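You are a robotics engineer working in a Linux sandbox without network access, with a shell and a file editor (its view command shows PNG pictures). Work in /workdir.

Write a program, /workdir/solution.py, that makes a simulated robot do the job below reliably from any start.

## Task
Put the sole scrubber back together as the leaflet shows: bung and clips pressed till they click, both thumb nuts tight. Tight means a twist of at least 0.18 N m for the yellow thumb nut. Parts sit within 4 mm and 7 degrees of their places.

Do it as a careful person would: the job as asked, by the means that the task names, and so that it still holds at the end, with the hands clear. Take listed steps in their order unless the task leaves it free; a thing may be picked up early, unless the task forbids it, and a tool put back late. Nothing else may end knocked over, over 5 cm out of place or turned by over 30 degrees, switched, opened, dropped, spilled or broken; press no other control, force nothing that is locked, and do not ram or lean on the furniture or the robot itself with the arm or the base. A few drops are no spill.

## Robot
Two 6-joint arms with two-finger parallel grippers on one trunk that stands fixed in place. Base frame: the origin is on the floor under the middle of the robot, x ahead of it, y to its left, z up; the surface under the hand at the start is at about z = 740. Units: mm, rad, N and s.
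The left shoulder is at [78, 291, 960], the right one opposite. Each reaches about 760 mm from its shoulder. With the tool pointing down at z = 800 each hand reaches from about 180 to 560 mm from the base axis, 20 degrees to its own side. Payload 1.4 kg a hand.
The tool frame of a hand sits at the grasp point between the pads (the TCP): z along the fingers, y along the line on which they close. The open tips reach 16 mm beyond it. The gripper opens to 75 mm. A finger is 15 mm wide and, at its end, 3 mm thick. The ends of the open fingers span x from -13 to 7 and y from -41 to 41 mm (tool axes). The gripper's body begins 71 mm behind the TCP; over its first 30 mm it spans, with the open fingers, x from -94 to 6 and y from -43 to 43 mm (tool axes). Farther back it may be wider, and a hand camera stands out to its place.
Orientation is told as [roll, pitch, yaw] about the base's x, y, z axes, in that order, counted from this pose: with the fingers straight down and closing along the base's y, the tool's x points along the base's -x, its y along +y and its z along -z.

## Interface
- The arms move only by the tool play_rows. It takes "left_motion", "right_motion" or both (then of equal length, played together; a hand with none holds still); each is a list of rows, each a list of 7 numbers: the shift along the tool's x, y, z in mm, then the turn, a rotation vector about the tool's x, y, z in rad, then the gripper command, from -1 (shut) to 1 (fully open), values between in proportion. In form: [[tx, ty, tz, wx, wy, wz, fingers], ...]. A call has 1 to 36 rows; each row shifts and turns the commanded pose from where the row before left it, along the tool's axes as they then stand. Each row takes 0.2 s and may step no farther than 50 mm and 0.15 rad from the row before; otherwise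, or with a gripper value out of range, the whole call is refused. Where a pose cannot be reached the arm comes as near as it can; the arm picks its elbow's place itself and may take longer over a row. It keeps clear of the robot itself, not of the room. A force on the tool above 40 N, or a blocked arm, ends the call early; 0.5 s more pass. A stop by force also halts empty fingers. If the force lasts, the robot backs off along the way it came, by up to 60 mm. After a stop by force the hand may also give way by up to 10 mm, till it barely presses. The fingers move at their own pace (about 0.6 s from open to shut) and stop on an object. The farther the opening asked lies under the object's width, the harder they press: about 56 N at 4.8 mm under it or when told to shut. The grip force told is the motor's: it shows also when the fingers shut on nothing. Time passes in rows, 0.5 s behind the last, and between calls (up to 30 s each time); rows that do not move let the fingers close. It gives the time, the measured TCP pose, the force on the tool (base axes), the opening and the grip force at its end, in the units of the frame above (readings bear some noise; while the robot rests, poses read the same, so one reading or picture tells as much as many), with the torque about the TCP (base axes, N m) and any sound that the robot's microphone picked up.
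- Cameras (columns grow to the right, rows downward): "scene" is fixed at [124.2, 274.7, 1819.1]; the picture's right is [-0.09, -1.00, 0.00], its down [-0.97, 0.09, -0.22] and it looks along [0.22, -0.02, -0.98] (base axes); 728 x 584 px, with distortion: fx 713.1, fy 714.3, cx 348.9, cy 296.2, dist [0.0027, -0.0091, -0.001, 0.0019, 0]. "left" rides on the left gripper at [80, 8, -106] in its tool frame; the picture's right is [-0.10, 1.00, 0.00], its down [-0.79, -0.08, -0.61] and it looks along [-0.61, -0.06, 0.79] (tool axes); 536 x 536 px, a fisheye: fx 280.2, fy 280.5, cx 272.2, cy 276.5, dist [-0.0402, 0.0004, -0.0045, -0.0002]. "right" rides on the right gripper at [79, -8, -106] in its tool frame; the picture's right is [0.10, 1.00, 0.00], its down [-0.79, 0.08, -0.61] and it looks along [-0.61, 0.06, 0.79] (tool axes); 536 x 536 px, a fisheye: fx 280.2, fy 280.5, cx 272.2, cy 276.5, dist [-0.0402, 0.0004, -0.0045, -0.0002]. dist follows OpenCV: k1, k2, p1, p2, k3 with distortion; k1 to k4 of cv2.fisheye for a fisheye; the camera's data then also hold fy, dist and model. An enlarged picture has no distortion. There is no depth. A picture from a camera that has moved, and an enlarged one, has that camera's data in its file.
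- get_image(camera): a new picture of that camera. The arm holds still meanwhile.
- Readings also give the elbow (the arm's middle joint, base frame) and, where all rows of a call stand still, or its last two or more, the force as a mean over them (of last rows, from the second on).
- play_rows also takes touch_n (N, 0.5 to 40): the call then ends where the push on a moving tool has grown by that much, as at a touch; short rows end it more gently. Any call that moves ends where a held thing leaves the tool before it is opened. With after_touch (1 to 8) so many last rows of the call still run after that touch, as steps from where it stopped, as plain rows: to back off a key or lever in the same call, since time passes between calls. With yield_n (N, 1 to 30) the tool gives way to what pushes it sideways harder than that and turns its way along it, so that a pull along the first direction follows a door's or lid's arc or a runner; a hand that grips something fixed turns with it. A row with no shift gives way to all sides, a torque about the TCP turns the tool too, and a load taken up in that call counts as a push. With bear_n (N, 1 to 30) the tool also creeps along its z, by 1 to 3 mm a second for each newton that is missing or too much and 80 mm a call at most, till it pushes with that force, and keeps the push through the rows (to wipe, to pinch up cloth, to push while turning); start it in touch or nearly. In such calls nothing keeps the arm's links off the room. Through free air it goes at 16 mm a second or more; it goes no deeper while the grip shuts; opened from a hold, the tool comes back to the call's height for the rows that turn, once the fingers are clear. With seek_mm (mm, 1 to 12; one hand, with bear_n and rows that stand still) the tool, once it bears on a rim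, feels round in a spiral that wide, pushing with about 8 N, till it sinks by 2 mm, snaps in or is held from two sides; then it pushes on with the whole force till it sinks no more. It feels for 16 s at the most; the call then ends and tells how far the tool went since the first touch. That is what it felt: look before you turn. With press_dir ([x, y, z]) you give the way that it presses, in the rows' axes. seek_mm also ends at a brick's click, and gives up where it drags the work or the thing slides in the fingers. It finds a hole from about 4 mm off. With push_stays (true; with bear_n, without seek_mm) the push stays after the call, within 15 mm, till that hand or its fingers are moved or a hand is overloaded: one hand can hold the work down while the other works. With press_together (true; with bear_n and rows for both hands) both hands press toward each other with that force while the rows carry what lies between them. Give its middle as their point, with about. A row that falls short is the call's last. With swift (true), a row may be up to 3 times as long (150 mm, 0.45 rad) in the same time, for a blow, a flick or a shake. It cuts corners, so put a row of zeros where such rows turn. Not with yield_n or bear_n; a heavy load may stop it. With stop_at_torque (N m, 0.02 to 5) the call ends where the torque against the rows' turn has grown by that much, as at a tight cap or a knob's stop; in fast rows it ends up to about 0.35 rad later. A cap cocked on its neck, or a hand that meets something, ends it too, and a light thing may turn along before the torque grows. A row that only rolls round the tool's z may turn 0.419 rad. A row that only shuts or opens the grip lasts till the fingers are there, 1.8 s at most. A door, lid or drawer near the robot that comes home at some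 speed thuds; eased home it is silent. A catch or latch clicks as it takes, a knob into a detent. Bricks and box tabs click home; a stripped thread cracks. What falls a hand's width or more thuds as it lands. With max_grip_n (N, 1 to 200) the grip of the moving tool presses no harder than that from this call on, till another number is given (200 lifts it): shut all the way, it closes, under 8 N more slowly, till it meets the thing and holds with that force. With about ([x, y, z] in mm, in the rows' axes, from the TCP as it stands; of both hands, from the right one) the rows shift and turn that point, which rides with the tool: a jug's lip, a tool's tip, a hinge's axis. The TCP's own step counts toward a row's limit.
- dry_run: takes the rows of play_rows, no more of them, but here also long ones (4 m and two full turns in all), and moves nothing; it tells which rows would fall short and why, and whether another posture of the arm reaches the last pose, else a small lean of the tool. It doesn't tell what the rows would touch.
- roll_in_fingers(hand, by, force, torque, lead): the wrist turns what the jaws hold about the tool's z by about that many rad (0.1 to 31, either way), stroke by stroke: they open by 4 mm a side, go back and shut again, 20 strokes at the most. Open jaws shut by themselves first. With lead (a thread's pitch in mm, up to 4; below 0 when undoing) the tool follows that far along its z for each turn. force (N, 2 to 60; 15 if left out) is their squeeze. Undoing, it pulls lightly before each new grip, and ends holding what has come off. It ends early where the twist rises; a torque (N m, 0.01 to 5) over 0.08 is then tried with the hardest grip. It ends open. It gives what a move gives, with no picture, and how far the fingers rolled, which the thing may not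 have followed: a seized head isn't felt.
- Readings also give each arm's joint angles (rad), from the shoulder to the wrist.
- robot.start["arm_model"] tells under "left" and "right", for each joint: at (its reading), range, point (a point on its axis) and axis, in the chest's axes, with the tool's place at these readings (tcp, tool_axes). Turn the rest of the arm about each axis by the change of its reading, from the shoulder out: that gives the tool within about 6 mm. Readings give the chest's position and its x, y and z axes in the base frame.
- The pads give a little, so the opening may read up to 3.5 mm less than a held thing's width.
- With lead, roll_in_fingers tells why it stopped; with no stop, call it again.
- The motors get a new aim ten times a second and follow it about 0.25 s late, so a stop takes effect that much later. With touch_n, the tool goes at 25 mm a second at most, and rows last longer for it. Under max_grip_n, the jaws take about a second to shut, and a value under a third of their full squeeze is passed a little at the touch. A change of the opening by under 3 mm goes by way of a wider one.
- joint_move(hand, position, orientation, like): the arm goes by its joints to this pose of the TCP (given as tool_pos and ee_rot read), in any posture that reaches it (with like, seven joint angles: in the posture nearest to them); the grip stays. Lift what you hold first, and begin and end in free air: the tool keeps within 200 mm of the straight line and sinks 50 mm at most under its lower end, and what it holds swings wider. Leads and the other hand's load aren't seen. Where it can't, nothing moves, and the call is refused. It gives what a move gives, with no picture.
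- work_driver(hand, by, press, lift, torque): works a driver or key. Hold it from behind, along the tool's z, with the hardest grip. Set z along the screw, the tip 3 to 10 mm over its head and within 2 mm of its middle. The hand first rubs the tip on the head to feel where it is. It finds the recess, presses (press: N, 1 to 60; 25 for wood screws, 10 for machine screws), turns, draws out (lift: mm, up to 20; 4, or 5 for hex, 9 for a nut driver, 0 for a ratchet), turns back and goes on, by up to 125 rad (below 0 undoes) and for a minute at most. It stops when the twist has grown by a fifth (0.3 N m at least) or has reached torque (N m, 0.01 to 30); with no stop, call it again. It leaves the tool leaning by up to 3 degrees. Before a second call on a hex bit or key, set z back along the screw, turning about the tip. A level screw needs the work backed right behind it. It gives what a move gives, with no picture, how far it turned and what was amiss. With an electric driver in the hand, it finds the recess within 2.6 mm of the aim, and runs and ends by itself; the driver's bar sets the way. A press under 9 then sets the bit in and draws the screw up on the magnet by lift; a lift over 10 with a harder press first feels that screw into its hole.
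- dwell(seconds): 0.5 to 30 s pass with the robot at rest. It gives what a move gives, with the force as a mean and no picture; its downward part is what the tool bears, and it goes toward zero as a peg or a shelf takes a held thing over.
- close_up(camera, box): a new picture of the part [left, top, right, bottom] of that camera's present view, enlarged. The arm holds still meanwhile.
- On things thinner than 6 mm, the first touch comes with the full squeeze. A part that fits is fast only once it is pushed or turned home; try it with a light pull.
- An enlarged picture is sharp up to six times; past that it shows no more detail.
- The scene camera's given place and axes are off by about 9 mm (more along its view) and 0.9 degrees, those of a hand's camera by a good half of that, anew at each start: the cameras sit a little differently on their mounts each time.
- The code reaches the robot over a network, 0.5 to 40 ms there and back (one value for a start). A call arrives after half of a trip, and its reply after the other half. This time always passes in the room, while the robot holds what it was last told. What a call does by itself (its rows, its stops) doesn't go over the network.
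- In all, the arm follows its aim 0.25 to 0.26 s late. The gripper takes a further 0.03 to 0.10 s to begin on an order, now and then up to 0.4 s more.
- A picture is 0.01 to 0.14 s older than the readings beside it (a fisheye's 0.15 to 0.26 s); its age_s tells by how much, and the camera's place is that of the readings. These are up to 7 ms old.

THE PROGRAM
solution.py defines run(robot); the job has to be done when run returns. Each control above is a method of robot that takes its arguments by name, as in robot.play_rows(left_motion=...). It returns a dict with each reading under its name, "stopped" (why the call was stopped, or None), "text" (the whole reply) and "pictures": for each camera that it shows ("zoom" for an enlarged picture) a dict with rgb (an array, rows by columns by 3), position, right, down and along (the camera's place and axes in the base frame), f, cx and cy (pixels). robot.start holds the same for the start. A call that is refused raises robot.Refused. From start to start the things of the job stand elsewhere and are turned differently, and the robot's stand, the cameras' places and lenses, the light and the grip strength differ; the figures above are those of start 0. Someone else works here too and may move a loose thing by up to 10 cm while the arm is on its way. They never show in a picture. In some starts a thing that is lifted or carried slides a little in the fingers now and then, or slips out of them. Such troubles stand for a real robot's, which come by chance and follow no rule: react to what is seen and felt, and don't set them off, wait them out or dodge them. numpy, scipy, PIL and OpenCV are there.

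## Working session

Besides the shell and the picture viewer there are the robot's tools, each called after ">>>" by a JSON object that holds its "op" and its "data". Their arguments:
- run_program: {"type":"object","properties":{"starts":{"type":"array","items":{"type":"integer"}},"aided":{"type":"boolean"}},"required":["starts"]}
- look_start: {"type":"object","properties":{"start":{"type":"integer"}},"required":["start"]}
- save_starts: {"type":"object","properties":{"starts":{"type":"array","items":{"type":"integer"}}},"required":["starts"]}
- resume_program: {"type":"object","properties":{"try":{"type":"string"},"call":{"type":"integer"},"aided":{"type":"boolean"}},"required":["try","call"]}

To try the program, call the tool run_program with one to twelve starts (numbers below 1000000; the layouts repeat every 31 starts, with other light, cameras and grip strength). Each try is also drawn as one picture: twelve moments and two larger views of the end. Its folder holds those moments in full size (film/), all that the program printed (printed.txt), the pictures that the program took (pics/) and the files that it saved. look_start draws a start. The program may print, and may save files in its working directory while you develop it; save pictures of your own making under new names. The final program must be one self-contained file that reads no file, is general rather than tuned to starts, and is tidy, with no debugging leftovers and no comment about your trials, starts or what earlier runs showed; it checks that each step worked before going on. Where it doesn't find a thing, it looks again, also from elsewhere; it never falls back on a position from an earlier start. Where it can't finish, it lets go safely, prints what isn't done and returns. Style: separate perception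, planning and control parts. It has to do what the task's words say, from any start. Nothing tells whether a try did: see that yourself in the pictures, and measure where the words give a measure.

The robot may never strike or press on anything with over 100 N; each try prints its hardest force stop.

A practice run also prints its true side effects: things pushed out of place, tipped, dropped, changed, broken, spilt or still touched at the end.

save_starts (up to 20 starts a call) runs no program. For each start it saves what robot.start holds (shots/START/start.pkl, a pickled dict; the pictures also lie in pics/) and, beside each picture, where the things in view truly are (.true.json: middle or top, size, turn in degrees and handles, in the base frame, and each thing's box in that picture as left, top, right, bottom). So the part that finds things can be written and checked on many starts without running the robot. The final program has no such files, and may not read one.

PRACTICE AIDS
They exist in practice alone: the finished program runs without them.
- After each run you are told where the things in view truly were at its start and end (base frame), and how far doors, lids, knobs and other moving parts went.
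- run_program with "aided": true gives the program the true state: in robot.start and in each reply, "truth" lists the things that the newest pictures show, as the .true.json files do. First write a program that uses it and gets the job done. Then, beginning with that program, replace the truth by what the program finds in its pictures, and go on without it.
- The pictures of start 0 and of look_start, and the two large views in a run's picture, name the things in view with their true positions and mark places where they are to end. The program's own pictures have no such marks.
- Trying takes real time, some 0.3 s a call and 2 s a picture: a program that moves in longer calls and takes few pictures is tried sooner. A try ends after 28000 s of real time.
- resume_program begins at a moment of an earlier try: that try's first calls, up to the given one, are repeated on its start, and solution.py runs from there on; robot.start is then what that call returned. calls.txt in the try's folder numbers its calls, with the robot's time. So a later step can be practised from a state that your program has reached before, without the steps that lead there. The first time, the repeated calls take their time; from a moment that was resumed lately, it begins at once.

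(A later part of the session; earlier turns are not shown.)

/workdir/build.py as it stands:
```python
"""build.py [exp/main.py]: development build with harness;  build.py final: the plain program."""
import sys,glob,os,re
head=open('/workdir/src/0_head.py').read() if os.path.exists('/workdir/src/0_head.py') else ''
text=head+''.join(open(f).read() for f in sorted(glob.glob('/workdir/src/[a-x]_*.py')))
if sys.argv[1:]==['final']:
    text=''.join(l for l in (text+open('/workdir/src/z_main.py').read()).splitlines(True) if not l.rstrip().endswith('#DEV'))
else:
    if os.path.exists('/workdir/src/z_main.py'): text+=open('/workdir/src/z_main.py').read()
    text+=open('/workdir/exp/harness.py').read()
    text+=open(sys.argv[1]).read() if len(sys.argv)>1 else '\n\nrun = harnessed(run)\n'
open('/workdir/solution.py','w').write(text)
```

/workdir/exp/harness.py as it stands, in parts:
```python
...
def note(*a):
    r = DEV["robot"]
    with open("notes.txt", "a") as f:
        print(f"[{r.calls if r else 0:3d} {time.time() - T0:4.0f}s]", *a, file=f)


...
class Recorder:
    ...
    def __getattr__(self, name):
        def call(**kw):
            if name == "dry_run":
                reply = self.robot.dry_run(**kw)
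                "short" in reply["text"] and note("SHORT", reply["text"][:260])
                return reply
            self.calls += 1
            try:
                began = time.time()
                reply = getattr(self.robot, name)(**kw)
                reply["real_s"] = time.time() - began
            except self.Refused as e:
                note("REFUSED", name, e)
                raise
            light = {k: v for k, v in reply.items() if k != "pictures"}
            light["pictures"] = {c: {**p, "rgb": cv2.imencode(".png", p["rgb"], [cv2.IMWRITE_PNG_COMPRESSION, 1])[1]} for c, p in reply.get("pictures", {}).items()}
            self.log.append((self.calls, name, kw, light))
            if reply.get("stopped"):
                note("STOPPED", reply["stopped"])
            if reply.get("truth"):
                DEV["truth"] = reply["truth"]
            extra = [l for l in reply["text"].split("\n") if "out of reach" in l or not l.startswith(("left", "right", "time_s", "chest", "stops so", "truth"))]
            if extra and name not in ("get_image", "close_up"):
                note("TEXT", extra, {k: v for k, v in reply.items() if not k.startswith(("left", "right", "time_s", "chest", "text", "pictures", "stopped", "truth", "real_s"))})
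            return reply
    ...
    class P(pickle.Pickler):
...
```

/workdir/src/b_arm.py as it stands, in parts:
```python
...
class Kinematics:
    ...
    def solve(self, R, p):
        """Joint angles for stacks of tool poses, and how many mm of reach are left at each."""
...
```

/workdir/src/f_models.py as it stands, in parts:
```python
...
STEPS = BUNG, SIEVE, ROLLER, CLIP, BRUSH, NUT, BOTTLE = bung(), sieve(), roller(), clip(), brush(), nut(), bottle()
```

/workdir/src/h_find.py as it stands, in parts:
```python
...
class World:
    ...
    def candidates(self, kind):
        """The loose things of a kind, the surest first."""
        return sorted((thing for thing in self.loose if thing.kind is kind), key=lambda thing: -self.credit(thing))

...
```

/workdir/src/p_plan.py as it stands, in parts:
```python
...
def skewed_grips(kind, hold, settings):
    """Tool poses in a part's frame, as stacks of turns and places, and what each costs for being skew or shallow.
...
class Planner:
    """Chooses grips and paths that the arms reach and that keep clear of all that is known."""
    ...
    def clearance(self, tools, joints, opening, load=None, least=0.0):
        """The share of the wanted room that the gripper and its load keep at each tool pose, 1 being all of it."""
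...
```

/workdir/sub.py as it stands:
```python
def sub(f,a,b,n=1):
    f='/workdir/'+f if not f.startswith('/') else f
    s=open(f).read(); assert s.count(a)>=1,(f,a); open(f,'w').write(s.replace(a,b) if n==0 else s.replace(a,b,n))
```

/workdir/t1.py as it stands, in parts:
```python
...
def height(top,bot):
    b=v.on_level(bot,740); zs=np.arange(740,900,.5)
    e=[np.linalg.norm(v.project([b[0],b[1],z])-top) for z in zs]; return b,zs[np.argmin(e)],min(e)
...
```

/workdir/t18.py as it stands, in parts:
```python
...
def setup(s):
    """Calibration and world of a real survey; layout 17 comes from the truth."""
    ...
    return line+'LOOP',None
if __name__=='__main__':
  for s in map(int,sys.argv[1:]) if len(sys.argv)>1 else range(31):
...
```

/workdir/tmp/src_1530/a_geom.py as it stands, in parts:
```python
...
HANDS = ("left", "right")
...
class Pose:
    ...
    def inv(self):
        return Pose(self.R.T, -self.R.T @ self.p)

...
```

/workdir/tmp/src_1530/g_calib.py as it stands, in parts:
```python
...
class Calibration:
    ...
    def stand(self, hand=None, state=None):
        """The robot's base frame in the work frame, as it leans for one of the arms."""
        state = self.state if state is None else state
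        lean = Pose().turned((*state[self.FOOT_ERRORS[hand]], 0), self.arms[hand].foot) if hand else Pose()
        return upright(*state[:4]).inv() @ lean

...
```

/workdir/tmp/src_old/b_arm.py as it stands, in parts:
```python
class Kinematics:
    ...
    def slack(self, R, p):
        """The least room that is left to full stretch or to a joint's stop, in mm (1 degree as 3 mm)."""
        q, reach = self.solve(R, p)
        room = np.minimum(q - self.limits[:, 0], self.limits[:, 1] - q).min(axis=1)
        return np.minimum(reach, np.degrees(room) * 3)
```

```bash
cd /workdir && python3 - <<'E'
from sub import sub
sub('exp/harness.py','''                reply = self.robot.dry_run(**kw)
''','''                self.calls += 1
                reply = self.robot.dry_run(**kw)
                self.log.append((self.calls, name, {}, {**reply, "pictures": {}}))
''')
sub('exp/harness.py','''f"[{r.calls if r else 0:3d} ''','''f"[{r.calls if r else 0:4d} ''')
sub('ins.sh',"n=l[1:4].strip(); v=re.findall(r'\\[([-\\d. ]+)\\]',l[11:])","n=l[1:5].strip(); v=re.findall(r'\\[([-\\d. ]+)\\]',l[12:])")
sub('ins.sh',"re.findall(r'\\[([-\\d. ]+)\\]',l[11:])[1]","re.findall(r'\\[([-\\d. ]+)\\]',l[12:])[1]")
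E
cat nw.sh; python3 build.py; cat > t63.py <<'E'
from t18 import *
CASES=[(1,NUT,(16,-144)),(13,SIEVE,(54,-149)),(15,NUT,(200,-144)),(17,ROLLER,(-260,34)),(17,CLIP,(139,52)),(20,CLIP,(-86,-186)),(22,SIEVE,(-395,-134)),(22,ROLLER,(-276,68)),(26,SIEVE,(-294,-146)),(26,ROLLER,(-273,53)),(7,BRUSH,(43,136)),(11,CLIP,(-41,126)),(25,NUT,(2,159))]
def case(s,k,xy):
    cal,w=setup(s)
    for kk in STEPS[:STEPS.index(k)]:
        w.loose=[t for t in w.loose if t.kind is not kk]; w.seated+=[(kk,seat) for seat in kk.seats]
    thing=min(w.candidates(k),key=lambda t:np.linalg.norm(t.pose.p[:2]-xy))
    return cal,w,thing
if __name__=='__main__':
  for s,k,xy in CASES:
    cal,w,thing=case(s,k,xy); S=cal.stand().inv(); P=Planner(cal,w,thing,[thing])
    print('==',s,k.name,'base',S(thing.middle).round(),'yaw',round(math.degrees((S@thing.pose).yaw)),'lean',round(math.degrees(thing.pose.lean)),flush=True)
    for hand in HANDS:
      for hold in {h.width:h for h in k.holds[::-1]}.values():
        random=np.random.default_rng(0)
        low=(0,-0.6,-0.7,-math.pi,hold.across[0]-4,0,hold.height[0]-4); high=(len(k.alike),0.6,0.7,math.pi,hold.across[1]+4,0,hold.height[1]+4)
        st=random.uniform(low,high,(60000,7)); best=[]
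        for it,sc in enumerate((1,1,0.6,0.4,0.2,0)):
            R,p,c=skewed_grips(k,hold,st); R,p=thing.pose.R@R,thing.pose(p); ok=np.isfinite(c)&(R[:,2,2]<0.0)
            st,R,p,c=st[ok],R[ok],p[ok],c[ok]
            if not len(st): break
            tools=list(map(Pose,R,p)); q,slack=cal.solve(hand,tools)
            idx=np.argsort(-np.minimum(slack,15)+random.random(len(slack)))[:1500]
            cl=P.clearance([tools[i] for i in idx],q[idx],min(hold.width+7,75))
            merit=np.minimum(np.minimum(slack[idx]/10,cl*2),1.5)-0.05*c[idx]
            best=sorted(best+[(merit[j],st[i],slack[i],cl[j],c[i],q[i],tools[i]) for j,i in enumerate(idx)],key=lambda b:-b[0])[:15]
            st=np.repeat([b[1] for b in best],60,axis=0); st+=sc*random.normal(0,(0,.07,.07,.07,2,1,2),st.shape)
        if best and best[0][0]>-3:
            m,x,sl,cl,c,q,t=best[0]; K=cal.arms[hand]; reach=K.solve((cal.stand(hand).inv()@t).R[None],(cal.stand(hand).inv()@t).p[None])[1][0]
            print('  ',hand,'w',hold.width,'merit %.2f slack %.0f (reach %.0f) clear %.2f cost %.1f'%(m,sl,reach,cl,c),'swivel/incl/tilt',np.degrees(x[1:4]).round(),x[4:].round(),'q',np.degrees(q).round(),'z',(S@t).R[:,2].round(2),'y',(S@t).R[:,1].round(2),flush=True)
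E
nohup python3 t63.py > tmp/hard.txt 2>&1 &
```

```text
#!/bin/bash
# nw.sh RUN from to : very compact notes
W=400 ./nv.sh $1 $2 $3 | grep -v "believed\|TEXT \['\]\|study\|at part\|SEEK end\|changed by as much" | sed -e 's/ M \[.*short[^]]*\]//' -e 's/^\[ *\([0-9]*\) [0-9]*s\]/\1/' -e 's/Hold(yaw=//' -e 's/, .stopped in row.*//' -e 's/the [a-z]* tool went since the first touch/went/' | awk '!(/TRUE/ && /\[74[09]\.0/)' | cut -c1-${WW:-130}
```

>>> {"op": "run_program", "data": {"starts": [96,97,98,99,101,102,105,107,112,116,120,123], "aided": true}}

```text
start 96: the program ran to its end; ended at 991 s after 737 calls; force stops 0; side effects: none; picture: runs/019_start96/film.png
truly, at the start (base frame, mm): steel sieve middle [319.0, 223.0, 748.0], turned 152.0 degrees; blue roller brush middle [513.0, 293.0, 771.0], turned -86.0 degrees; green soap bottle middle [446.0, -238.0, 782.0], turned -15.0 degrees; black side brush middle [660.0, 38.0, 767.0], turned 102.0 degrees; black side brush middle [425.0, -134.0, 767.0], turned -24.0 degrees; red drain bung middle [432.0, 287.0, 760.0], turned -86.0 degrees; orange axle clip middle [348.0, -62.0, 753.0], turned -42.0 degrees; yellow thumb nut middle [381.0, -269.0, 748.0], turned 51.0 degrees; orange axle clip middle [280.0, -58.0, 753.0], turned -151.0 degrees; yellow thumb nut middle [599.0, -332.0, 748.0], turned 34.0 degrees; wooden draining board middle [480.0, 290.0, 748.0], turned -86.0 degrees
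truly, at the end (base frame, mm): steel sieve middle [430.0, 41.0, 786.0], turned 90.0 degrees; blue roller brush middle [431.0, 40.0, 820.0], turned -90.0 degrees; green soap bottle middle [418.0, -74.0, 854.0], turned 0.0 degrees; black side brush middle [520.0, 125.0, 843.0], turned 127.0 degrees; black side brush middle [520.0, -45.0, 843.0], turned -52.0 degrees; orange axle clip middle [431.0, 106.0, 826.0], turned -90.0 degrees; yellow thumb nut middle [520.0, 125.0, 879.0], turned 65.0 degrees; orange axle clip middle [431.0, -26.0, 826.0], turned -90.0 degrees; yellow thumb nut middle [520.0, -45.0, 879.0], turned 22.0 degrees; left cork footbed middle [385.0, 612.0, 747.0], turned 0.0 degrees; red instep strap middle [525.0, 605.0, 772.0], turned 0.0 degrees; right sandal sole middle [430.0, 725.0, 748.0], turned 0.0 degrees

start 97: the program ran to its end; ended at 1077 s after 788 calls; force stops 0; side effects: none; picture: runs/019_start97/film.png
truly, at the start (base frame, mm): steel sieve middle [260.0, 345.0, 748.0], turned -34.0 degrees; blue roller brush middle [469.0, 357.0, 771.0], turned -84.0 degrees; green soap bottle middle [334.0, -127.0, 782.0], turned -1.0 degrees; black side brush middle [587.0, -86.0, 767.0], turned 19.0 degrees; black side brush middle [432.0, -134.0, 771.0], turned -16.0 degrees; red drain bung middle [389.0, 349.0, 760.0], turned -84.0 degrees; orange axle clip middle [585.0, 82.0, 753.0], turned 121.0 degrees; yellow thumb nut middle [285.0, -195.0, 748.0], turned -155.0 degrees; orange axle clip middle [396.0, -204.0, 753.0], turned -164.0 degrees; yellow thumb nut middle [286.0, -40.0, 748.0], turned -175.0 degrees; wooden draining board middle [436.0, 353.0, 748.0], turned -84.0 degrees
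truly, at the end (base frame, mm): steel sieve middle [380.0, 41.0, 786.0], turned -90.0 degrees; blue roller brush middle [381.0, 40.0, 820.0], turned 90.0 degrees; green soap bottle middle [367.0, -73.0, 854.0], turned -32.0 degrees; black side brush middle [470.0, 125.0, 843.0], turned 74.0 degrees; black side brush middle [470.0, -45.0, 843.0], turned -73.0 degrees; orange axle clip middle [381.0, 106.0, 826.0], turned 89.0 degrees; yellow thumb nut middle [470.0, 125.0, 879.0], turned -107.0 degrees; orange axle clip middle [381.0, -26.0, 826.0], turned -90.0 degrees; yellow thumb nut middle [470.0, -45.0, 879.0], turned 116.0 degrees; left cork footbed middle [335.0, 612.0, 747.0], turned 0.0 degrees; red instep strap middle [475.0, 605.0, 772.0], turned 0.0 degrees; right sandal sole middle [380.0, 725.0, 748.0], turned 0.0 degrees; wooden draining board middle [436.0, 354.0, 748.0], turned -85.0 degrees
solution.py:2614: RuntimeWarning: divide by zero encountered in scalar divide
  P = np.vstack([s.outline(eye, 3 / shot.scale(pose(solids[0].middle)))[0] for s in solids])

start 98: the program ran to its end; ended at 999 s after 724 calls; force stops 0; side effects: none; picture: runs/019_start98/film.png
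truly, at the start (base frame, mm): steel sieve middle [316.0, 411.0, 748.0], turned -154.0 degrees; blue roller brush middle [524.0, 435.0, 771.0], turned -91.0 degrees; green soap bottle middle [641.0, 82.0, 782.0], turned -118.0 degrees; black side brush middle [464.0, -146.0, 767.0], turned -69.0 degrees; black side brush middle [636.0, -155.0, 767.0], turned 68.0 degrees; red drain bung middle [443.0, 437.0, 760.0], turned -91.0 degrees; orange axle clip middle [389.0, 34.0, 753.0], turned 121.0 degrees; yellow thumb nut middle [297.0, 144.0, 748.0], turned 50.0 degrees; orange axle clip middle [368.0, -134.0, 753.0], turned -39.0 degrees; yellow thumb nut middle [296.0, 63.0, 748.0], turned -27.0 degrees; wooden draining board middle [491.0, 436.0, 748.0], turned -91.0 degrees
truly, at the end (base frame, mm): steel sieve middle [430.0, 191.0, 786.0], turned -90.0 degrees; blue roller brush middle [431.0, 190.0, 820.0], turned 90.0 degrees; green soap bottle middle [418.0, 77.0, 854.0], turned -104.0 degrees; black side brush middle [520.0, 275.0, 843.0], turned 51.0 degrees; black side brush middle [520.0, 105.0, 843.0], turned 98.0 degrees; orange axle clip middle [431.0, 256.0, 826.0], turned 90.0 degrees; yellow thumb nut middle [520.0, 105.0, 879.0], turned 44.0 degrees; orange axle clip middle [431.0, 124.0, 826.0], turned -90.0 degrees; yellow thumb nut middle [520.0, 275.0, 879.0], turned -14.0 degrees; left cork footbed middle [385.0, 762.0, 747.0], turned 0.0 degrees; wooden draining board middle [491.0, 436.0, 748.0], turned -91.0 degrees

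start 99: the program ran to its end; ended at 765 s after 595 calls; force stops 0; side effects: none; picture: runs/019_start99/film.png
truly, at the start (base frame, mm): steel sieve middle [320.0, 543.0, 748.0], turned -69.0 degrees; blue roller brush middle [535.0, 550.0, 771.0], turned -90.0 degrees; green soap bottle middle [298.0, -49.0, 782.0], turned -144.0 degrees; black side brush middle [403.0, 72.0, 767.0], turned 86.0 degrees; black side brush middle [600.0, 160.0, 767.0], turned 55.0 degrees; red drain bung middle [454.0, 550.0, 760.0], turned -90.0 degrees; orange axle clip middle [301.0, 354.0, 753.0], turned -119.0 degrees; yellow thumb nut middle [273.0, 207.0, 748.0], turned -113.0 degrees; orange axle clip middle [363.0, 179.0, 753.0], turned -177.0 degrees; yellow thumb nut middle [580.0, 244.0, 748.0], turned 99.0 degrees; wooden draining board middle [502.0, 550.0, 748.0], turned -90.0 degrees
truly, at the end (base frame, mm): steel sieve middle [430.0, 291.0, 786.0], turned -90.0 degrees; blue roller brush middle [431.0, 289.0, 820.0], turned 90.0 degrees; green soap bottle middle [298.0, -49.0, 782.0], turned -144.0 degrees; black side brush middle [519.0, 205.0, 843.0], turned 103.0 degrees; black side brush middle [520.0, 375.0, 843.0], turned 75.0 degrees; orange axle clip middle [431.0, 224.0, 826.0], turned 90.0 degrees; yellow thumb nut middle [520.0, 205.0, 879.0], turned -80.0 degrees; orange axle clip middle [431.0, 356.0, 826.0], turned -90.0 degrees; yellow thumb nut middle [580.0, 244.0, 748.0], turned 99.0 degrees; wooden draining board middle [505.0, 550.0, 748.0], turned -90.0 degrees
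Stopped early: no thumb nut was found where a hand can take it. Not done: thumb nut, soap bottle.

start 101: the program ran to its end; ended at 1231 s after 1067 calls; force stops 0; side effects: none; picture: runs/019_start101/film.png
truly, at the start (base frame, mm): steel sieve middle [332.0, 300.0, 748.0], turned -52.0 degrees; blue roller brush middle [476.0, 267.0, 771.0], turned 93.0 degrees; green soap bottle middle [596.0, -107.0, 782.0], turned -82.0 degrees; black side brush middle [555.0, -236.0, 767.0], turned 61.0 degrees; black side brush middle [370.0, -233.0, 767.0], turned -131.0 degrees; red drain bung middle [441.0, 265.0, 760.0], turned -90.0 degrees; orange axle clip middle [304.0, -142.0, 753.0], turned 75.0 degrees; yellow thumb nut middle [333.0, 10.0, 748.0], turned 175.0 degrees; orange axle clip middle [350.0, 65.0, 753.0], turned -141.0 degrees; yellow thumb nut middle [427.0, -385.0, 748.0], turned -37.0 degrees; wooden draining board middle [490.0, 265.0, 748.0], turned -90.0 degrees
truly, at the end (base frame, mm): steel sieve middle [430.0, -9.0, 786.0], turned -90.0 degrees; blue roller brush middle [431.0, -11.0, 820.0], turned -90.0 degrees; green soap bottle middle [417.0, -124.0, 854.0], turned -130.0 degrees; black side brush middle [520.0, 75.0, 843.0], turned 90.0 degrees; black side brush middle [520.0, -95.0, 843.0], turned -116.0 degrees; orange axle clip middle [431.0, -76.0, 826.0], turned 90.0 degrees; yellow thumb nut middle [520.0, 75.0, 879.0], turned 127.0 degrees; orange axle clip middle [431.0, 56.0, 826.0], turned -91.0 degrees; yellow thumb nut middle [520.0, -95.0, 879.0], turned -27.0 degrees; left cork footbed middle [385.0, 562.0, 747.0], turned 0.0 degrees; right sandal sole middle [430.0, 675.0, 748.0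], turned 0.0 degrees; yellow toe strap middle [296.0, 830.0, 764.0], turned 0.0 degrees; red instep strap middle [525.0, 555.0, 772.0], turned 0.0 degrees

start 102: the program ran to its end; ended at 977 s after 720 calls; force stops 0; side effects: none; picture: runs/019_start102/film.png
truly, at the start (base frame, mm): steel sieve middle [278.0, 336.0, 748.0], turned -148.0 degrees; blue roller brush middle [464.0, 363.0, 775.0], turned 75.0 degrees; green soap bottle middle [649.0, -23.0, 782.0], turned 47.0 degrees; black side brush middle [328.0, -232.0, 767.0], turned -1.0 degrees; black side brush middle [516.0, -296.0, 767.0], turned 24.0 degrees; red drain bung middle [391.0, 335.0, 760.0], turned -84.0 degrees; orange axle clip middle [261.0, -5.0, 753.0], turned 130.0 degrees; yellow thumb nut middle [413.0, -273.0, 748.0], turned -50.0 degrees; orange axle clip middle [493.0, 222.0, 753.0], turned 34.0 degrees; yellow thumb nut middle [293.0, -74.0, 748.0], turned 69.0 degrees; left cork footbed middle [335.0, 612.0, 747.0], turned 0.0 degrees; red instep strap middle [475.0, 605.0, 772.0], turned 0.0 degrees; wooden draining board middle [439.0, 340.0, 748.0], turned -84.0 degrees; right sandal sole middle [380.0, 725.0, 748.0], turned 0.0 degrees; leaflet middle [616.0, 326.0, 883.0], turned -89.0 degrees
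truly, at the end (base frame, mm): steel sieve middle [380.0, 41.0, 786.0], turned -90.0 degrees; blue roller brush middle [381.0, 40.0, 820.0], turned -90.0 degrees; green soap bottle middle [368.0, -74.0, 854.0], turned 16.0 degrees; black side brush middle [470.0, 125.0, 843.0], turned 61.0 degrees; black side brush middle [470.0, -45.0, 843.0], turned 55.0 degrees; orange axle clip middle [381.0, -26.0, 826.0], turned 90.0 degrees; yellow thumb nut middle [470.0, -45.0, 879.0], turned -45.0 degrees; orange axle clip middle [381.0, 106.0, 826.0], turned -91.0 degrees; yellow thumb nut middle [470.0, 125.0, 879.0], turned -92.0 degrees; left cork footbed middle [335.0, 612.0, 747.0], turned 0.0 degrees; red instep strap middle [475.0, 605.0, 772.0], turned 0.0 degrees; right sandal sole middle [380.0, 725.0, 748.0], turned 0.0 degrees; wooden draining board middle [439.0, 339.0, 748.0], turned -84.0 degrees
solution.py:2614: RuntimeWarning: divide by zero encountered in scalar divide
  P = np.vstack([s.outline(eye, 3 / shot.scale(pose(solids[0].middle)))[0] for s in solids])

start 105: the program ran to its end; ended at 199 s after 122 calls; force stops 0; side effects: none; picture: runs/019_start105/film.png
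truly, at the start (base frame, mm): steel sieve middle [263.0, 436.0, 748.0], turned -105.0 degrees; blue roller brush middle [440.0, 513.0, 772.0], turned 104.0 degrees; green soap bottle middle [370.0, -207.0, 782.0], turned -64.0 degrees; black side brush middle [326.0, -121.0, 767.0], turned -174.0 degrees; black side brush middle [473.0, -149.0, 767.0], turned -133.0 degrees; red drain bung middle [369.0, 474.0, 760.0], turned -76.0 degrees; orange axle clip middle [254.0, 60.0, 753.0], turned 95.0 degrees; yellow thumb nut middle [319.0, -37.0, 748.0], turned 70.0 degrees; orange axle clip middle [649.0, 101.0, 753.0], turned 106.0 degrees; yellow thumb nut middle [481.0, -23.0, 748.0], turned 154.0 degrees; wooden draining board middle [416.0, 486.0, 748.0], turned -76.0 degrees
truly, at the end (base frame, mm): steel sieve middle [248.0, 346.0, 748.0], turned -105.0 degrees; blue roller brush middle [440.0, 513.0, 772.0], turned 104.0 degrees; green soap bottle middle [370.0, -207.0, 782.0], turned -64.0 degrees; black side brush middle [326.0, -121.0, 767.0], turned -174.0 degrees; black side brush middle [473.0, -149.0, 767.0], turned -133.0 degrees; red drain bung middle [381.0, 190.0, 764.0], turned -105.0 degrees; orange axle clip middle [254.0, 60.0, 753.0], turned 95.0 degrees; yellow thumb nut middle [319.0, -37.0, 748.0], turned 70.0 degrees; orange axle clip middle [649.0, 101.0, 753.0], turned 106.0 degrees; yellow thumb nut middle [481.0, -23.0, 748.0], turned 154.0 degrees; wooden draining board middle [415.0, 485.0, 748.0], turned -76.0 degrees; left cork footbed middle [335.0, 762.0, 747.0], turned 0.0 degrees; red instep strap middle [475.0, 755.0, 772.0], turned 0.0 degrees; leaflet middle [606.0, 457.0, 883.0], turned -92.0 degrees
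Stopped early: no sieve was found where a hand can take it. Not done: sieve, roller brush, axle clip, axle clip, side brush, side brush, thumb nut, thumb nut, soap bottle.

start 107: the program ran to its end; ended at 1108 s after 878 calls; force stops 0; side effects: none; picture: runs/019_start107/film.png
truly, at the start (base frame, mm): steel sieve middle [350.0, 227.0, 748.0], turned -94.0 degrees; blue roller brush middle [546.0, 328.0, 771.0], turned -103.0 degrees; green soap bottle middle [506.0, -251.0, 782.0], turned 167.0 degrees; black side brush middle [374.0, -97.0, 767.0], turned 66.0 degrees; black side brush middle [699.0, -311.0, 767.0], turned 117.0 degrees; red drain bung middle [467.0, 347.0, 760.0], turned -103.0 degrees; orange axle clip middle [347.0, -212.0, 753.0], turned 92.0 degrees; yellow thumb nut middle [548.0, -320.0, 748.0], turned 161.0 degrees; orange axle clip middle [355.0, 42.0, 753.0], turned -126.0 degrees; yellow thumb nut middle [539.0, -187.0, 748.0], turned -57.0 degrees; left cork footbed middle [435.0, 612.0, 747.0], turned 0.0 degrees; wooden draining board middle [513.0, 336.0, 748.0], turned -103.0 degrees; red instep strap middle [575.0, 605.0, 772.0], turned 0.0 degrees
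truly, at the end (base frame, mm): steel sieve middle [480.0, 41.0, 786.0], turned -90.0 degrees; blue roller brush middle [481.0, 40.0, 820.0], turned 90.0 degrees; green soap bottle middle [468.0, -74.0, 854.0], turned -163.0 degrees; black side brush middle [570.0, 125.0, 843.0], turned 102.0 degrees; black side brush middle [571.0, -45.0, 843.0], turned 146.0 degrees; orange axle clip middle [481.0, -26.0, 826.0], turned 90.0 degrees; yellow thumb nut middle [570.0, -45.0, 879.0], turned 124.0 degrees; orange axle clip middle [481.0, 106.0, 826.0], turned -90.0 degrees; yellow thumb nut middle [570.0, 125.0, 879.0], turned -53.0 degrees; left cork footbed middle [435.0, 612.0, 747.0], turned 0.0 degrees

start 112: the program ran to its end; ended at 1229 s after 908 calls; force stops 0; side effects: none; picture: runs/019_start112/film.png
truly, at the start (base frame, mm): steel sieve middle [324.0, 164.0, 748.0], turned 133.0 degrees; blue roller brush middle [515.0, 203.0, 771.0], turned -93.0 degrees; green soap bottle middle [614.0, -331.0, 782.0], turned -74.0 degrees; black side brush middle [333.0, -259.0, 767.0], turned -105.0 degrees; black side brush middle [516.0, -382.0, 767.0], turned -121.0 degrees; red drain bung middle [434.0, 207.0, 760.0], turned -93.0 degrees; orange axle clip middle [590.0, -160.0, 753.0], turned 98.0 degrees; yellow thumb nut middle [296.0, -161.0, 748.0], turned 54.0 degrees; orange axle clip middle [322.0, -48.0, 753.0], turned 170.0 degrees; yellow thumb nut middle [427.0, -460.0, 748.0], turned -67.0 degrees; left cork footbed middle [385.0, 462.0, 747.0], turned 0.0 degrees; wooden draining board middle [482.0, 205.0, 748.0], turned -93.0 degrees; red instep strap middle [525.0, 455.0, 772.0], turned 0.0 degrees; right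 sandal sole middle [430.0, 575.0, 748.0], turned 0.0 degrees; leaflet middle [660.0, 158.0, 883.0], turned -88.0 degrees
truly, at the end (base frame, mm): steel sieve middle [430.0, -111.0, 786.0], turned 90.0 degrees; blue roller brush middle [431.0, -109.0, 820.0], turned 90.0 degrees; green soap bottle middle [417.0, -223.0, 854.0], turned -57.0 degrees; black side brush middle [520.0, -25.0, 843.0], turned -104.0 degrees; black side brush middle [520.0, -195.0, 843.0], turned -89.0 degrees; orange axle clip middle [431.0, -176.0, 826.0], turned -90.0 degrees; yellow thumb nut middle [520.0, -25.0, 879.0], turned -25.0 degrees; orange axle clip middle [431.0, -44.0, 826.0], turned -90.0 degrees; yellow thumb nut middle [520.0, -195.0, 879.0], turned -50.0 degrees; left cork footbed middle [385.0, 462.0, 747.0], turned 0.0 degrees; right sandal sole middle [430.0, 575.0, 748.0], turned 0.0 degrees; red instep strap middle [525.0, 455.0, 772.0], turned 0.0 degrees

start 116: the program ran to its end; ended at 1124 s after 798 calls; force stops 0; side effects: none; picture: runs/019_start116/film.png
truly, at the start (base frame, mm): steel sieve middle [332.0, 169.0, 748.0], turned -124.0 degrees; blue roller brush middle [519.0, 288.0, 771.0], turned -86.0 degrees; green soap bottle middle [358.0, -363.0, 782.0], turned -54.0 degrees; black side brush middle [309.0, -123.0, 767.0], turned -21.0 degrees; black side brush middle [444.0, -188.0, 769.0], turned 74.0 degrees; red drain bung middle [439.0, 283.0, 760.0], turned -86.0 degrees; orange axle clip middle [626.0, -101.0, 753.0], turned -96.0 degrees; yellow thumb nut middle [557.0, -391.0, 748.0], turned -175.0 degrees; orange axle clip middle [693.0, -74.0, 753.0], turned 35.0 degrees; yellow thumb nut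 middle [504.0, -283.0, 748.0], turned -101.0 degrees; wooden draining board middle [486.0, 286.0, 748.0], turned -86.0 degrees
truly, at the end (base frame, mm): steel sieve middle [430.0, -9.0, 786.0], turned -90.0 degrees; blue roller brush middle [431.0, -10.0, 820.0], turned -90.0 degrees; green soap bottle middle [417.0, -124.0, 854.0], turned -5.0 degrees; black side brush middle [520.0, -95.0, 843.0], turned -52.0 degrees; black side brush middle [520.0, 75.0, 843.0], turned 31.0 degrees; orange axle clip middle [431.0, 56.0, 826.0], turned -91.0 degrees; yellow thumb nut middle [520.0, 75.0, 879.0], turned -148.0 degrees; orange axle clip middle [431.0, -76.0, 826.0], turned 90.0 degrees; yellow thumb nut middle [520.0, -95.0, 879.0], turned -107.0 degrees; left cork footbed middle [385.0, 562.0, 747.0], turned 0.0 degrees; right sandal sole middle [430.0, 675.0, 748.0], turned 0.0 degrees; red instep strap middle [525.0, 555.0, 772.0], turned 0.0 degrees

start 120: the program ran to its end; ended at 1028 s after 784 calls; force stops 0; side effects: none; picture: runs/019_start120/film.png
truly, at the start (base frame, mm): steel sieve middle [335.0, 444.0, 748.0], turned 169.0 degrees; blue roller brush middle [533.0, 501.0, 771.0], turned 81.0 degrees; green soap bottle middle [337.0, -139.0, 782.0], turned -171.0 degrees; black side brush middle [480.0, -178.0, 767.0], turned -140.0 degrees; black side brush middle [459.0, -46.0, 767.0], turned -172.0 degrees; red drain bung middle [452.0, 497.0, 760.0], turned -99.0 degrees; orange axle clip middle [337.0, 18.0, 753.0], turned -29.0 degrees; yellow thumb nut middle [535.0, 1.0, 748.0], turned -30.0 degrees; orange axle clip middle [341.0, 212.0, 753.0], turned 100.0 degrees; yellow thumb nut middle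 [396.0, -41.0, 748.0], turned -88.0 degrees; wooden draining board middle [499.0, 490.0, 748.0], turned -99.0 degrees; leaflet middle [670.0, 445.0, 883.0], turned -90.0 degrees
truly, at the end (base frame, mm): steel sieve middle [430.0, 190.0, 786.0], turned 90.0 degrees; blue roller brush middle [431.0, 190.0, 820.0], turned -90.0 degrees; green soap bottle middle [417.0, 77.0, 854.0], turned -144.0 degrees; black side brush middle [520.0, 105.0, 843.0], turned -110.0 degrees; black side brush middle [520.0, 275.0, 843.0], turned -125.0 degrees; orange axle clip middle [431.0, 124.0, 826.0], turned -90.0 degrees; yellow thumb nut middle [520.0, 105.0, 879.0], turned -45.0 degrees; orange axle clip middle [431.0, 256.0, 826.0], turned -90.0 degrees; yellow thumb nut middle [520.0, 275.0, 879.0], turned -75.0 degrees; wooden draining board middle [499.0, 490.0, 748.0], turned -99.0 degrees; left cork footbed middle [385.0, 762.0, 747.0], turned 0.0 degrees

start 123: the program ran to its end; ended at 1170 s after 886 calls; force stops 0; side effects: none; picture: runs/019_start123/film.png
truly, at the start (base frame, mm): steel sieve middle [305.0, 349.0, 748.0], turned -39.0 degrees; blue roller brush middle [462.0, 194.0, 771.0], turned -90.0 degrees; green soap bottle middle [433.0, -433.0, 782.0], turned -83.0 degrees; black side brush middle [285.0, -123.0, 767.0], turned -55.0 degrees; black side brush middle [264.0, -381.0, 767.0], turned -138.0 degrees; red drain bung middle [381.0, 194.0, 760.0], turned -90.0 degrees; orange axle clip middle [303.0, 100.0, 753.0], turned -145.0 degrees; yellow thumb nut middle [404.0, -306.0, 748.0], turned 104.0 degrees; orange axle clip middle [604.0, -54.0, 753.0], turned 129.0 degrees; yellow thumb nut middle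 [465.0, -367.0, 748.0], turned 173.0 degrees; wooden draining board middle [429.0, 194.0, 748.0], turned -90.0 degrees; leaflet middle [604.0, 252.0, 883.0], turned -89.0 degrees; left cork footbed middle [335.0, 512.0, 747.0], turned 0.0 degrees; red instep strap middle [475.0, 505.0, 772.0], turned 0.0 degrees; right sandal sole middle [380.0, 625.0, 748.0], turned 0.0 degrees
truly, at the end (base frame, mm): steel sieve middle [380.0, -61.0, 786.0], turned -90.0 degrees; blue roller brush middle [381.0, -59.0, 820.0], turned -90.0 degrees; green soap bottle middle [368.0, -174.0, 854.0], turned -39.0 degrees; black side brush middle [470.0, 25.0, 843.0], turned 99.0 degrees; black side brush middle [470.0, -145.0, 843.0], turned -34.0 degrees; orange axle clip middle [381.0, 6.0, 826.0], turned 90.0 degrees; yellow thumb nut middle [470.0, -145.0, 879.0], turned 104.0 degrees; orange axle clip middle [381.0, -126.0, 826.0], turned -90.0 degrees; yellow thumb nut middle [470.0, 25.0, 879.0], turned -100.0 degrees; left cork footbed middle [335.0, 512.0, 747.0], turned 0.0 degrees; right sandal sole middle [380.0, 625.0, 748.0], turned 0.0 degrees; yellow toe strap middle [246.0, 780.0, 764.0], turned 0.0 degrees; red instep strap middle [475.0, 505.0, 772.0], turned 0.0 degrees
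```

```bash
cd /workdir
W=260 ./ins.sh 019_start96 019_start97 019_start98 019_start101 019_start102 | sed 's/ done / d/g'
```

```text
== 019_start96
39 bung: E(0.6,0.5,6.3) P3:6.3 P26:-3.6* d0.97 [-0.4, 0.4, 0.8]
81 sieve: E(-1.5,3.1,24.6) P3:-0.2 d1.00 [-1.1, 1.1, -0.1]
117 brush: E(-1.4,0.5,3.8) P3:-0.2 d0.79 [-1.6, 0.2, 0.9]
163 clip: E(2.2,0.6,7.9) P3:0.1* d0.88 [0.8, 0.8, 0.7]
199 clip: E(0.2,2.4,16.3) E(-3.9,-0.5,4.8) P3:-1.6* d0.89 [1.0, 0.3, -0.8]
249 brush: E(-0.1,1.2,58.2) P3:-0.8 d0.50 [-0.5, 0.3, 0.6]
289 brush: setdown
323 brush: E(-0.3,-1.3,55.2) P3:-0.8 d0.51 [-0.1, 0.2, 0.4]
363 nut: E(-0.1,0.7,0.4) P3:0.3 d0.81 [-0.4, -0.1, 0.1] Sright/17/2.9/tilt/37.0 d0.84 [0.6, -0.1, 3.5] STOP:the torque gre T1.0/-0.02 T0.9/0.06 T1.0/0.32 T1.2/0.33 T1.6/0.37 T1.9/0.25 T1.9/0.23 T1.1/0.08 T2.3/0.3 STOP:the torque gre T1.6/0.28 T2.1/0.43
532 nut: E(0.2,0.3,0.5) P3:1.1 d0.93 [0.1, 0.1, 0.9] Sleft/17/2.7/tilt/22.0 d0.77 [-0.4, 0.3, 4.5] STOP:the torque gre T0.8/0.12 T1.0/0.12 T1.1/0.18 T1.6/0.2 T1.9/0.28 T2.4/0.32 T2.2/0.24 T2.9/0.36 T3.3/0.43 STOP:the torque gre T3.0/0.48 T3.2/0.69 done
695 bottle: E(0.2,0.7,9.5) P3:-0.3 d0.81 [0.7, -0.3, 0.4]
== 019_start97
39 bung: E(0.8,1,5.4) P3:5.4 P26:-2.2* d0.97 [0.3, 0.8, 0.7]
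75 sieve: E(-0.6,-0.4,23.3) P3:1.7 d1.00 [-1.1, 0.5, -0.6]
115 brush: E(-0.2,1,10.5) E(2.1,-0.1,3.1) P3:0.9 d0.77 [-0.1, 0.1, 0.1]
165 clip: E(-3.3,0.4,7.9) P3:2.1* d0.76 [-0.5, -0.4, -0.2]
203 clip: setdown
243 clip: E(2.5,0.2,6.9) P3:-0.7* d0.84 [1.0, 0.4, -0.6]
277 brush: E(1.2,-0.3,57.3) P3:0.2 d0.51 [-0.1, -0.1, 0.6]
319 brush: setdown
363 brush: E(0.4,1.1,59.4) P3:0.4 d0.52 [0.1, -0.1, 0.7]
405 nut: E(0.7,2.5,6.7) E(0,-0.1,1.1) P3:1 d0.82 [0.0, 0.3, 1.1] Sleft/17/2.6/tilt/15.0 d0.78 [0.1, -0.5, 4.5] STOP:the torque gre T1.9/0.12 T2.0/0.19 T2.4/0.23 T2.4/0.21 T2.7/0.35 T3.2/0.35 T3.7/0.39 T4.4/0.5 T4.7/0.54 d0.78 [-0.3, 0.2, 0.2]
567 nut: E(-2.7,5.6,6.3) E(-0.3,-0.3,0.9) P3:0.3 d0.84 [-0.6, -0.1, 1.0] Sright/17/2.7/tilt/22.0 d0.83 [-0.4, -0.4, 4.5] STOP:the torque gre T1.6/0.13 T1.9/0.1 T2.1/0.23 T2.7/0.32 T3.0/0.32 T3.6/0.42 T3.8/0.5 T3.7/0.48 T3.6/0.4 STOP:the torque gre T3.2
746 bottle: E(-0.9,0.2,9.8) P3:0.1 d0.79 [0.0, -0.9, 0.2]
== 019_start98
36 bung: E(0.9,1.5,6.2) P3:6.3 P26:-1.4* d0.98 [0.7, 0.5, 1.1]
80 sieve: E(-2.3,4.5,24.3) P3:0.2 d1.00 [-1.3, 1.0, 0.0]
112 brush: E(1.2,1.5,9.5) E(-0.4,0.7,4) P3:1.4 d0.81 [-1.6, 1.2, 2.3]
160 clip: E(-1.4,1.5,7.4) P3:1.1* d0.88 [0.8, 0.4, -0.6]
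198 clip: setdown
224 clip: E(2.5,1,9) P3:-0.3* d0.86 [0.9, 0.5, -0.2]
266 brush: E(0.7,-0.3,56.1) P3:-0.1 d0.49 [0.1, 0.1, 0.8]
306 brush: E(-3.6,5.1,67.2) E(0.1,0.1,67.6) E(0.1,-3.1,56.1) P3:16 P10:-3 d0.55 [-0.3, -0.5, 0.5]
382 nut: E(0.2,-0.2,0.3) P3:0.5 d0.80 [-0.2, 0.2, 0.9] Sleft/17/2.6/tilt/15.0 d0.88 [-0.5, -0.2, 4.8] STOP:the torque gre T1.8/0.21 T1.9/0.25 T2.5/0.34 T3.0/0.41 T3.0/0.46 T3.4/0.52 d0.79 [-0.4, 0.1, 0.4]
526 nut: E(0.7,1.4,6.2) E(-0.8,0.7,0.6) P3:0.5 d0.75 [-0.5, 0.6, 0.9] Sleft/17/2.8/tilt/30.0 d0.81 [-0.4, 0.1, 4.4] STOP:the torque gre T1.9/0.23 T2.0/0.24 T2.4/0.21 T2.8/0.24 T2.9/0.36 T2.9/0.45 T3.5/0.55 d0.87 [0.1, 0.2, 0.5]
686 bottle: E(1.3,2.5,9.8) P3:-0.4 d0.78 [-0.3, -0.2, 0.0]
== 019_start101
39 bung: E(1.5,0,5.6) P3:5.6 P26:-5* d0.94 [0.1, 0.9, 0.5]
77 sieve: E(-1.9,4,23.2) P3:0.1 d1.00 [-1.4, 0.9, -0.1]
115 brush: E(-0.8,0.8,6.1) P3:1.8 d0.73 [-0.1, 0.7, -0.0]
155 clip: E(-2.2,0.3,7.6) P3:-0.5* POP d0.71 [-0.4, -0.5, -0.0]
193 clip: POP E(-2.1,-0.3,15.4) E(-1.6,-0.8,5.8) P3:-1.1* POP d0.78 [-0.1, -0.8, -0.2]
245 clip: POP E(-3.3,2.3,17.8) E(-1.9,-0.6,6) P3:0* d0.78 [-0.5, -0.4, -0.0]
295 clip:
300 clip:
303 clip: E(1.1,2,17.1) E(1.7,-0.4,8.8) P3:-0.2* POP d0.92 [-1.4, -0.5, -0.8]
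357 clip: POP E(2.2,-0.2,3.1) P3:-1.1* POP d0.84 [0.8, 0.8, 0.7]
395 clip: E(3.6,1.5,16.6) E(2.3,0.3,9.2) P3:-0.9* POP d0.87 [0.9, 0.1, -0.8]
451 clip: E(2.1,0.5,6.8) P3:-1.6* POP d0.79 [0.6, 0.8, 0.7]
493 clip: E(1.5,0.4,13) E(2.9,-0.5,7.7) P3:-0.7* POP d0.81 [1.7, 0.6, -1.1]
545 clip: POP E(4.1,2,16.5) E(1.5,-1.6,16.5) E(2.2,-0.1,9.1) P3:-0.7* d0.87 [1.0, 0.6, -0.5]
605 brush: E(-0,-0.9,55.9) P3:-0.2 d0.47 [-0.4, -0.1, 0.3]
639 brush: E(1,-2,55.7) P3:0.2 d0.57 [-0.0, -0.4, -0.0]
681 nut: E(-0.4,1.1,2.7) P3:2.6 d0.83 [-0.7, 0.1, 0.6] Sright/17/2.8/tilt/30.0 d0.82 [-0.1, -0.3, 4.3] STOP:the torque gre T1.3/0.1 T1.3/0.15 T1.9/0.24 T2.3/0.22 T2.5/0.29 T2.8/0.34 T2.7/0.28 T3.0/0.36 T3.5/0.41 STOP:the torque gre T2.5/0.39 T2.6/0.4 T
852 nut: E(-0,-0.2,0.7) P3:0.5 d0.81 [-0.2, 0.0, 0.7] Sleft/17/2.9/tilt/37.0 d0.83 [0.1, -0.3, 4.5] STOP:the torque gre T0.7/0.11 T0.9/0.17 T1.2/0.13 T1.3/0.24 T1.9/0.37 T1.9/0.34 T2.0/0.37 T2.9/0.42 T3.6/0.63 d0.84 [-0.8, 0.1, 0.3]
1004 bottle:
1027 bottle: E(-1,2.5,12) P3:-0.3 d0.88 [0.1, -0.2, -0.4]
== 019_start102
39 bung: E(-0,0.1,6.1) P3:6.2 P26:-2.3* d0.98 [-0.1, 0.4, 1.2]
77 sieve: E(-1.8,4.5,23.1) P3:-0.1 d1.00 [-1.1, 1.0, -0.1]
115 brush: E(0.6,0.9,3.9) P3:0.3 d0.76 [-0.1, 0.5, 0.0]
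153 clip: E(-1,1.4,16.4) E(-2.2,0.4,9.9) P3:-1.2* d0.80 [1.8, 0.5, -1.1]
207 clip: setdown
241 clip: E(1.9,-0.1,5.8) P3:-0.7* d0.81 [1.0, 0.6, -0.5]
275 brush: E(0.3,-0.3,52.1) P3:0 d0.54 [0.1, -1.1, -0.8]
315 brush: E(1.2,-0.4,55.1) P3:8.1 P10:-1.6 d0.51 [0.0, 0.1, 0.4]
357 nut: E(0.3,0.2,0.5) P3:0.4 d0.74 [0.1, 0.4, 0.8] Sright/17/2.7/tilt/22.0 d0.85 [0.1, -0.4, 4.5] STOP:the torque gre T1.0/0.22 T0.8/0.19 T1.6/0.3 T1.7/0.36 T2.2/0.41 T2.4/0.45 T3.1/0.53 d0.79 [-0.3, -0.2, 0.7]
499 nut: E(-0.1,0.7,0.7) P3:0.9 d0.74 [-0.1, -0.3, -0.9] Sleft/17/2.6/tilt/15.0 d0.87 [-0.3, 0.3, 4.0] STOP:the torque gre T1.3/0.17 T2.0/0.28 T2.2/0.32 T2.8/0.35 T2.9/0.45 T3.4/0.5 T4.0/0.59 d0.78 [-0.5, -0.2, -0.4]
655 bottle:
678 bottle: E(-2.9,1.4,12.7) P3:0.8 d0.86 [-0.1, -0.6, -0.1]
```

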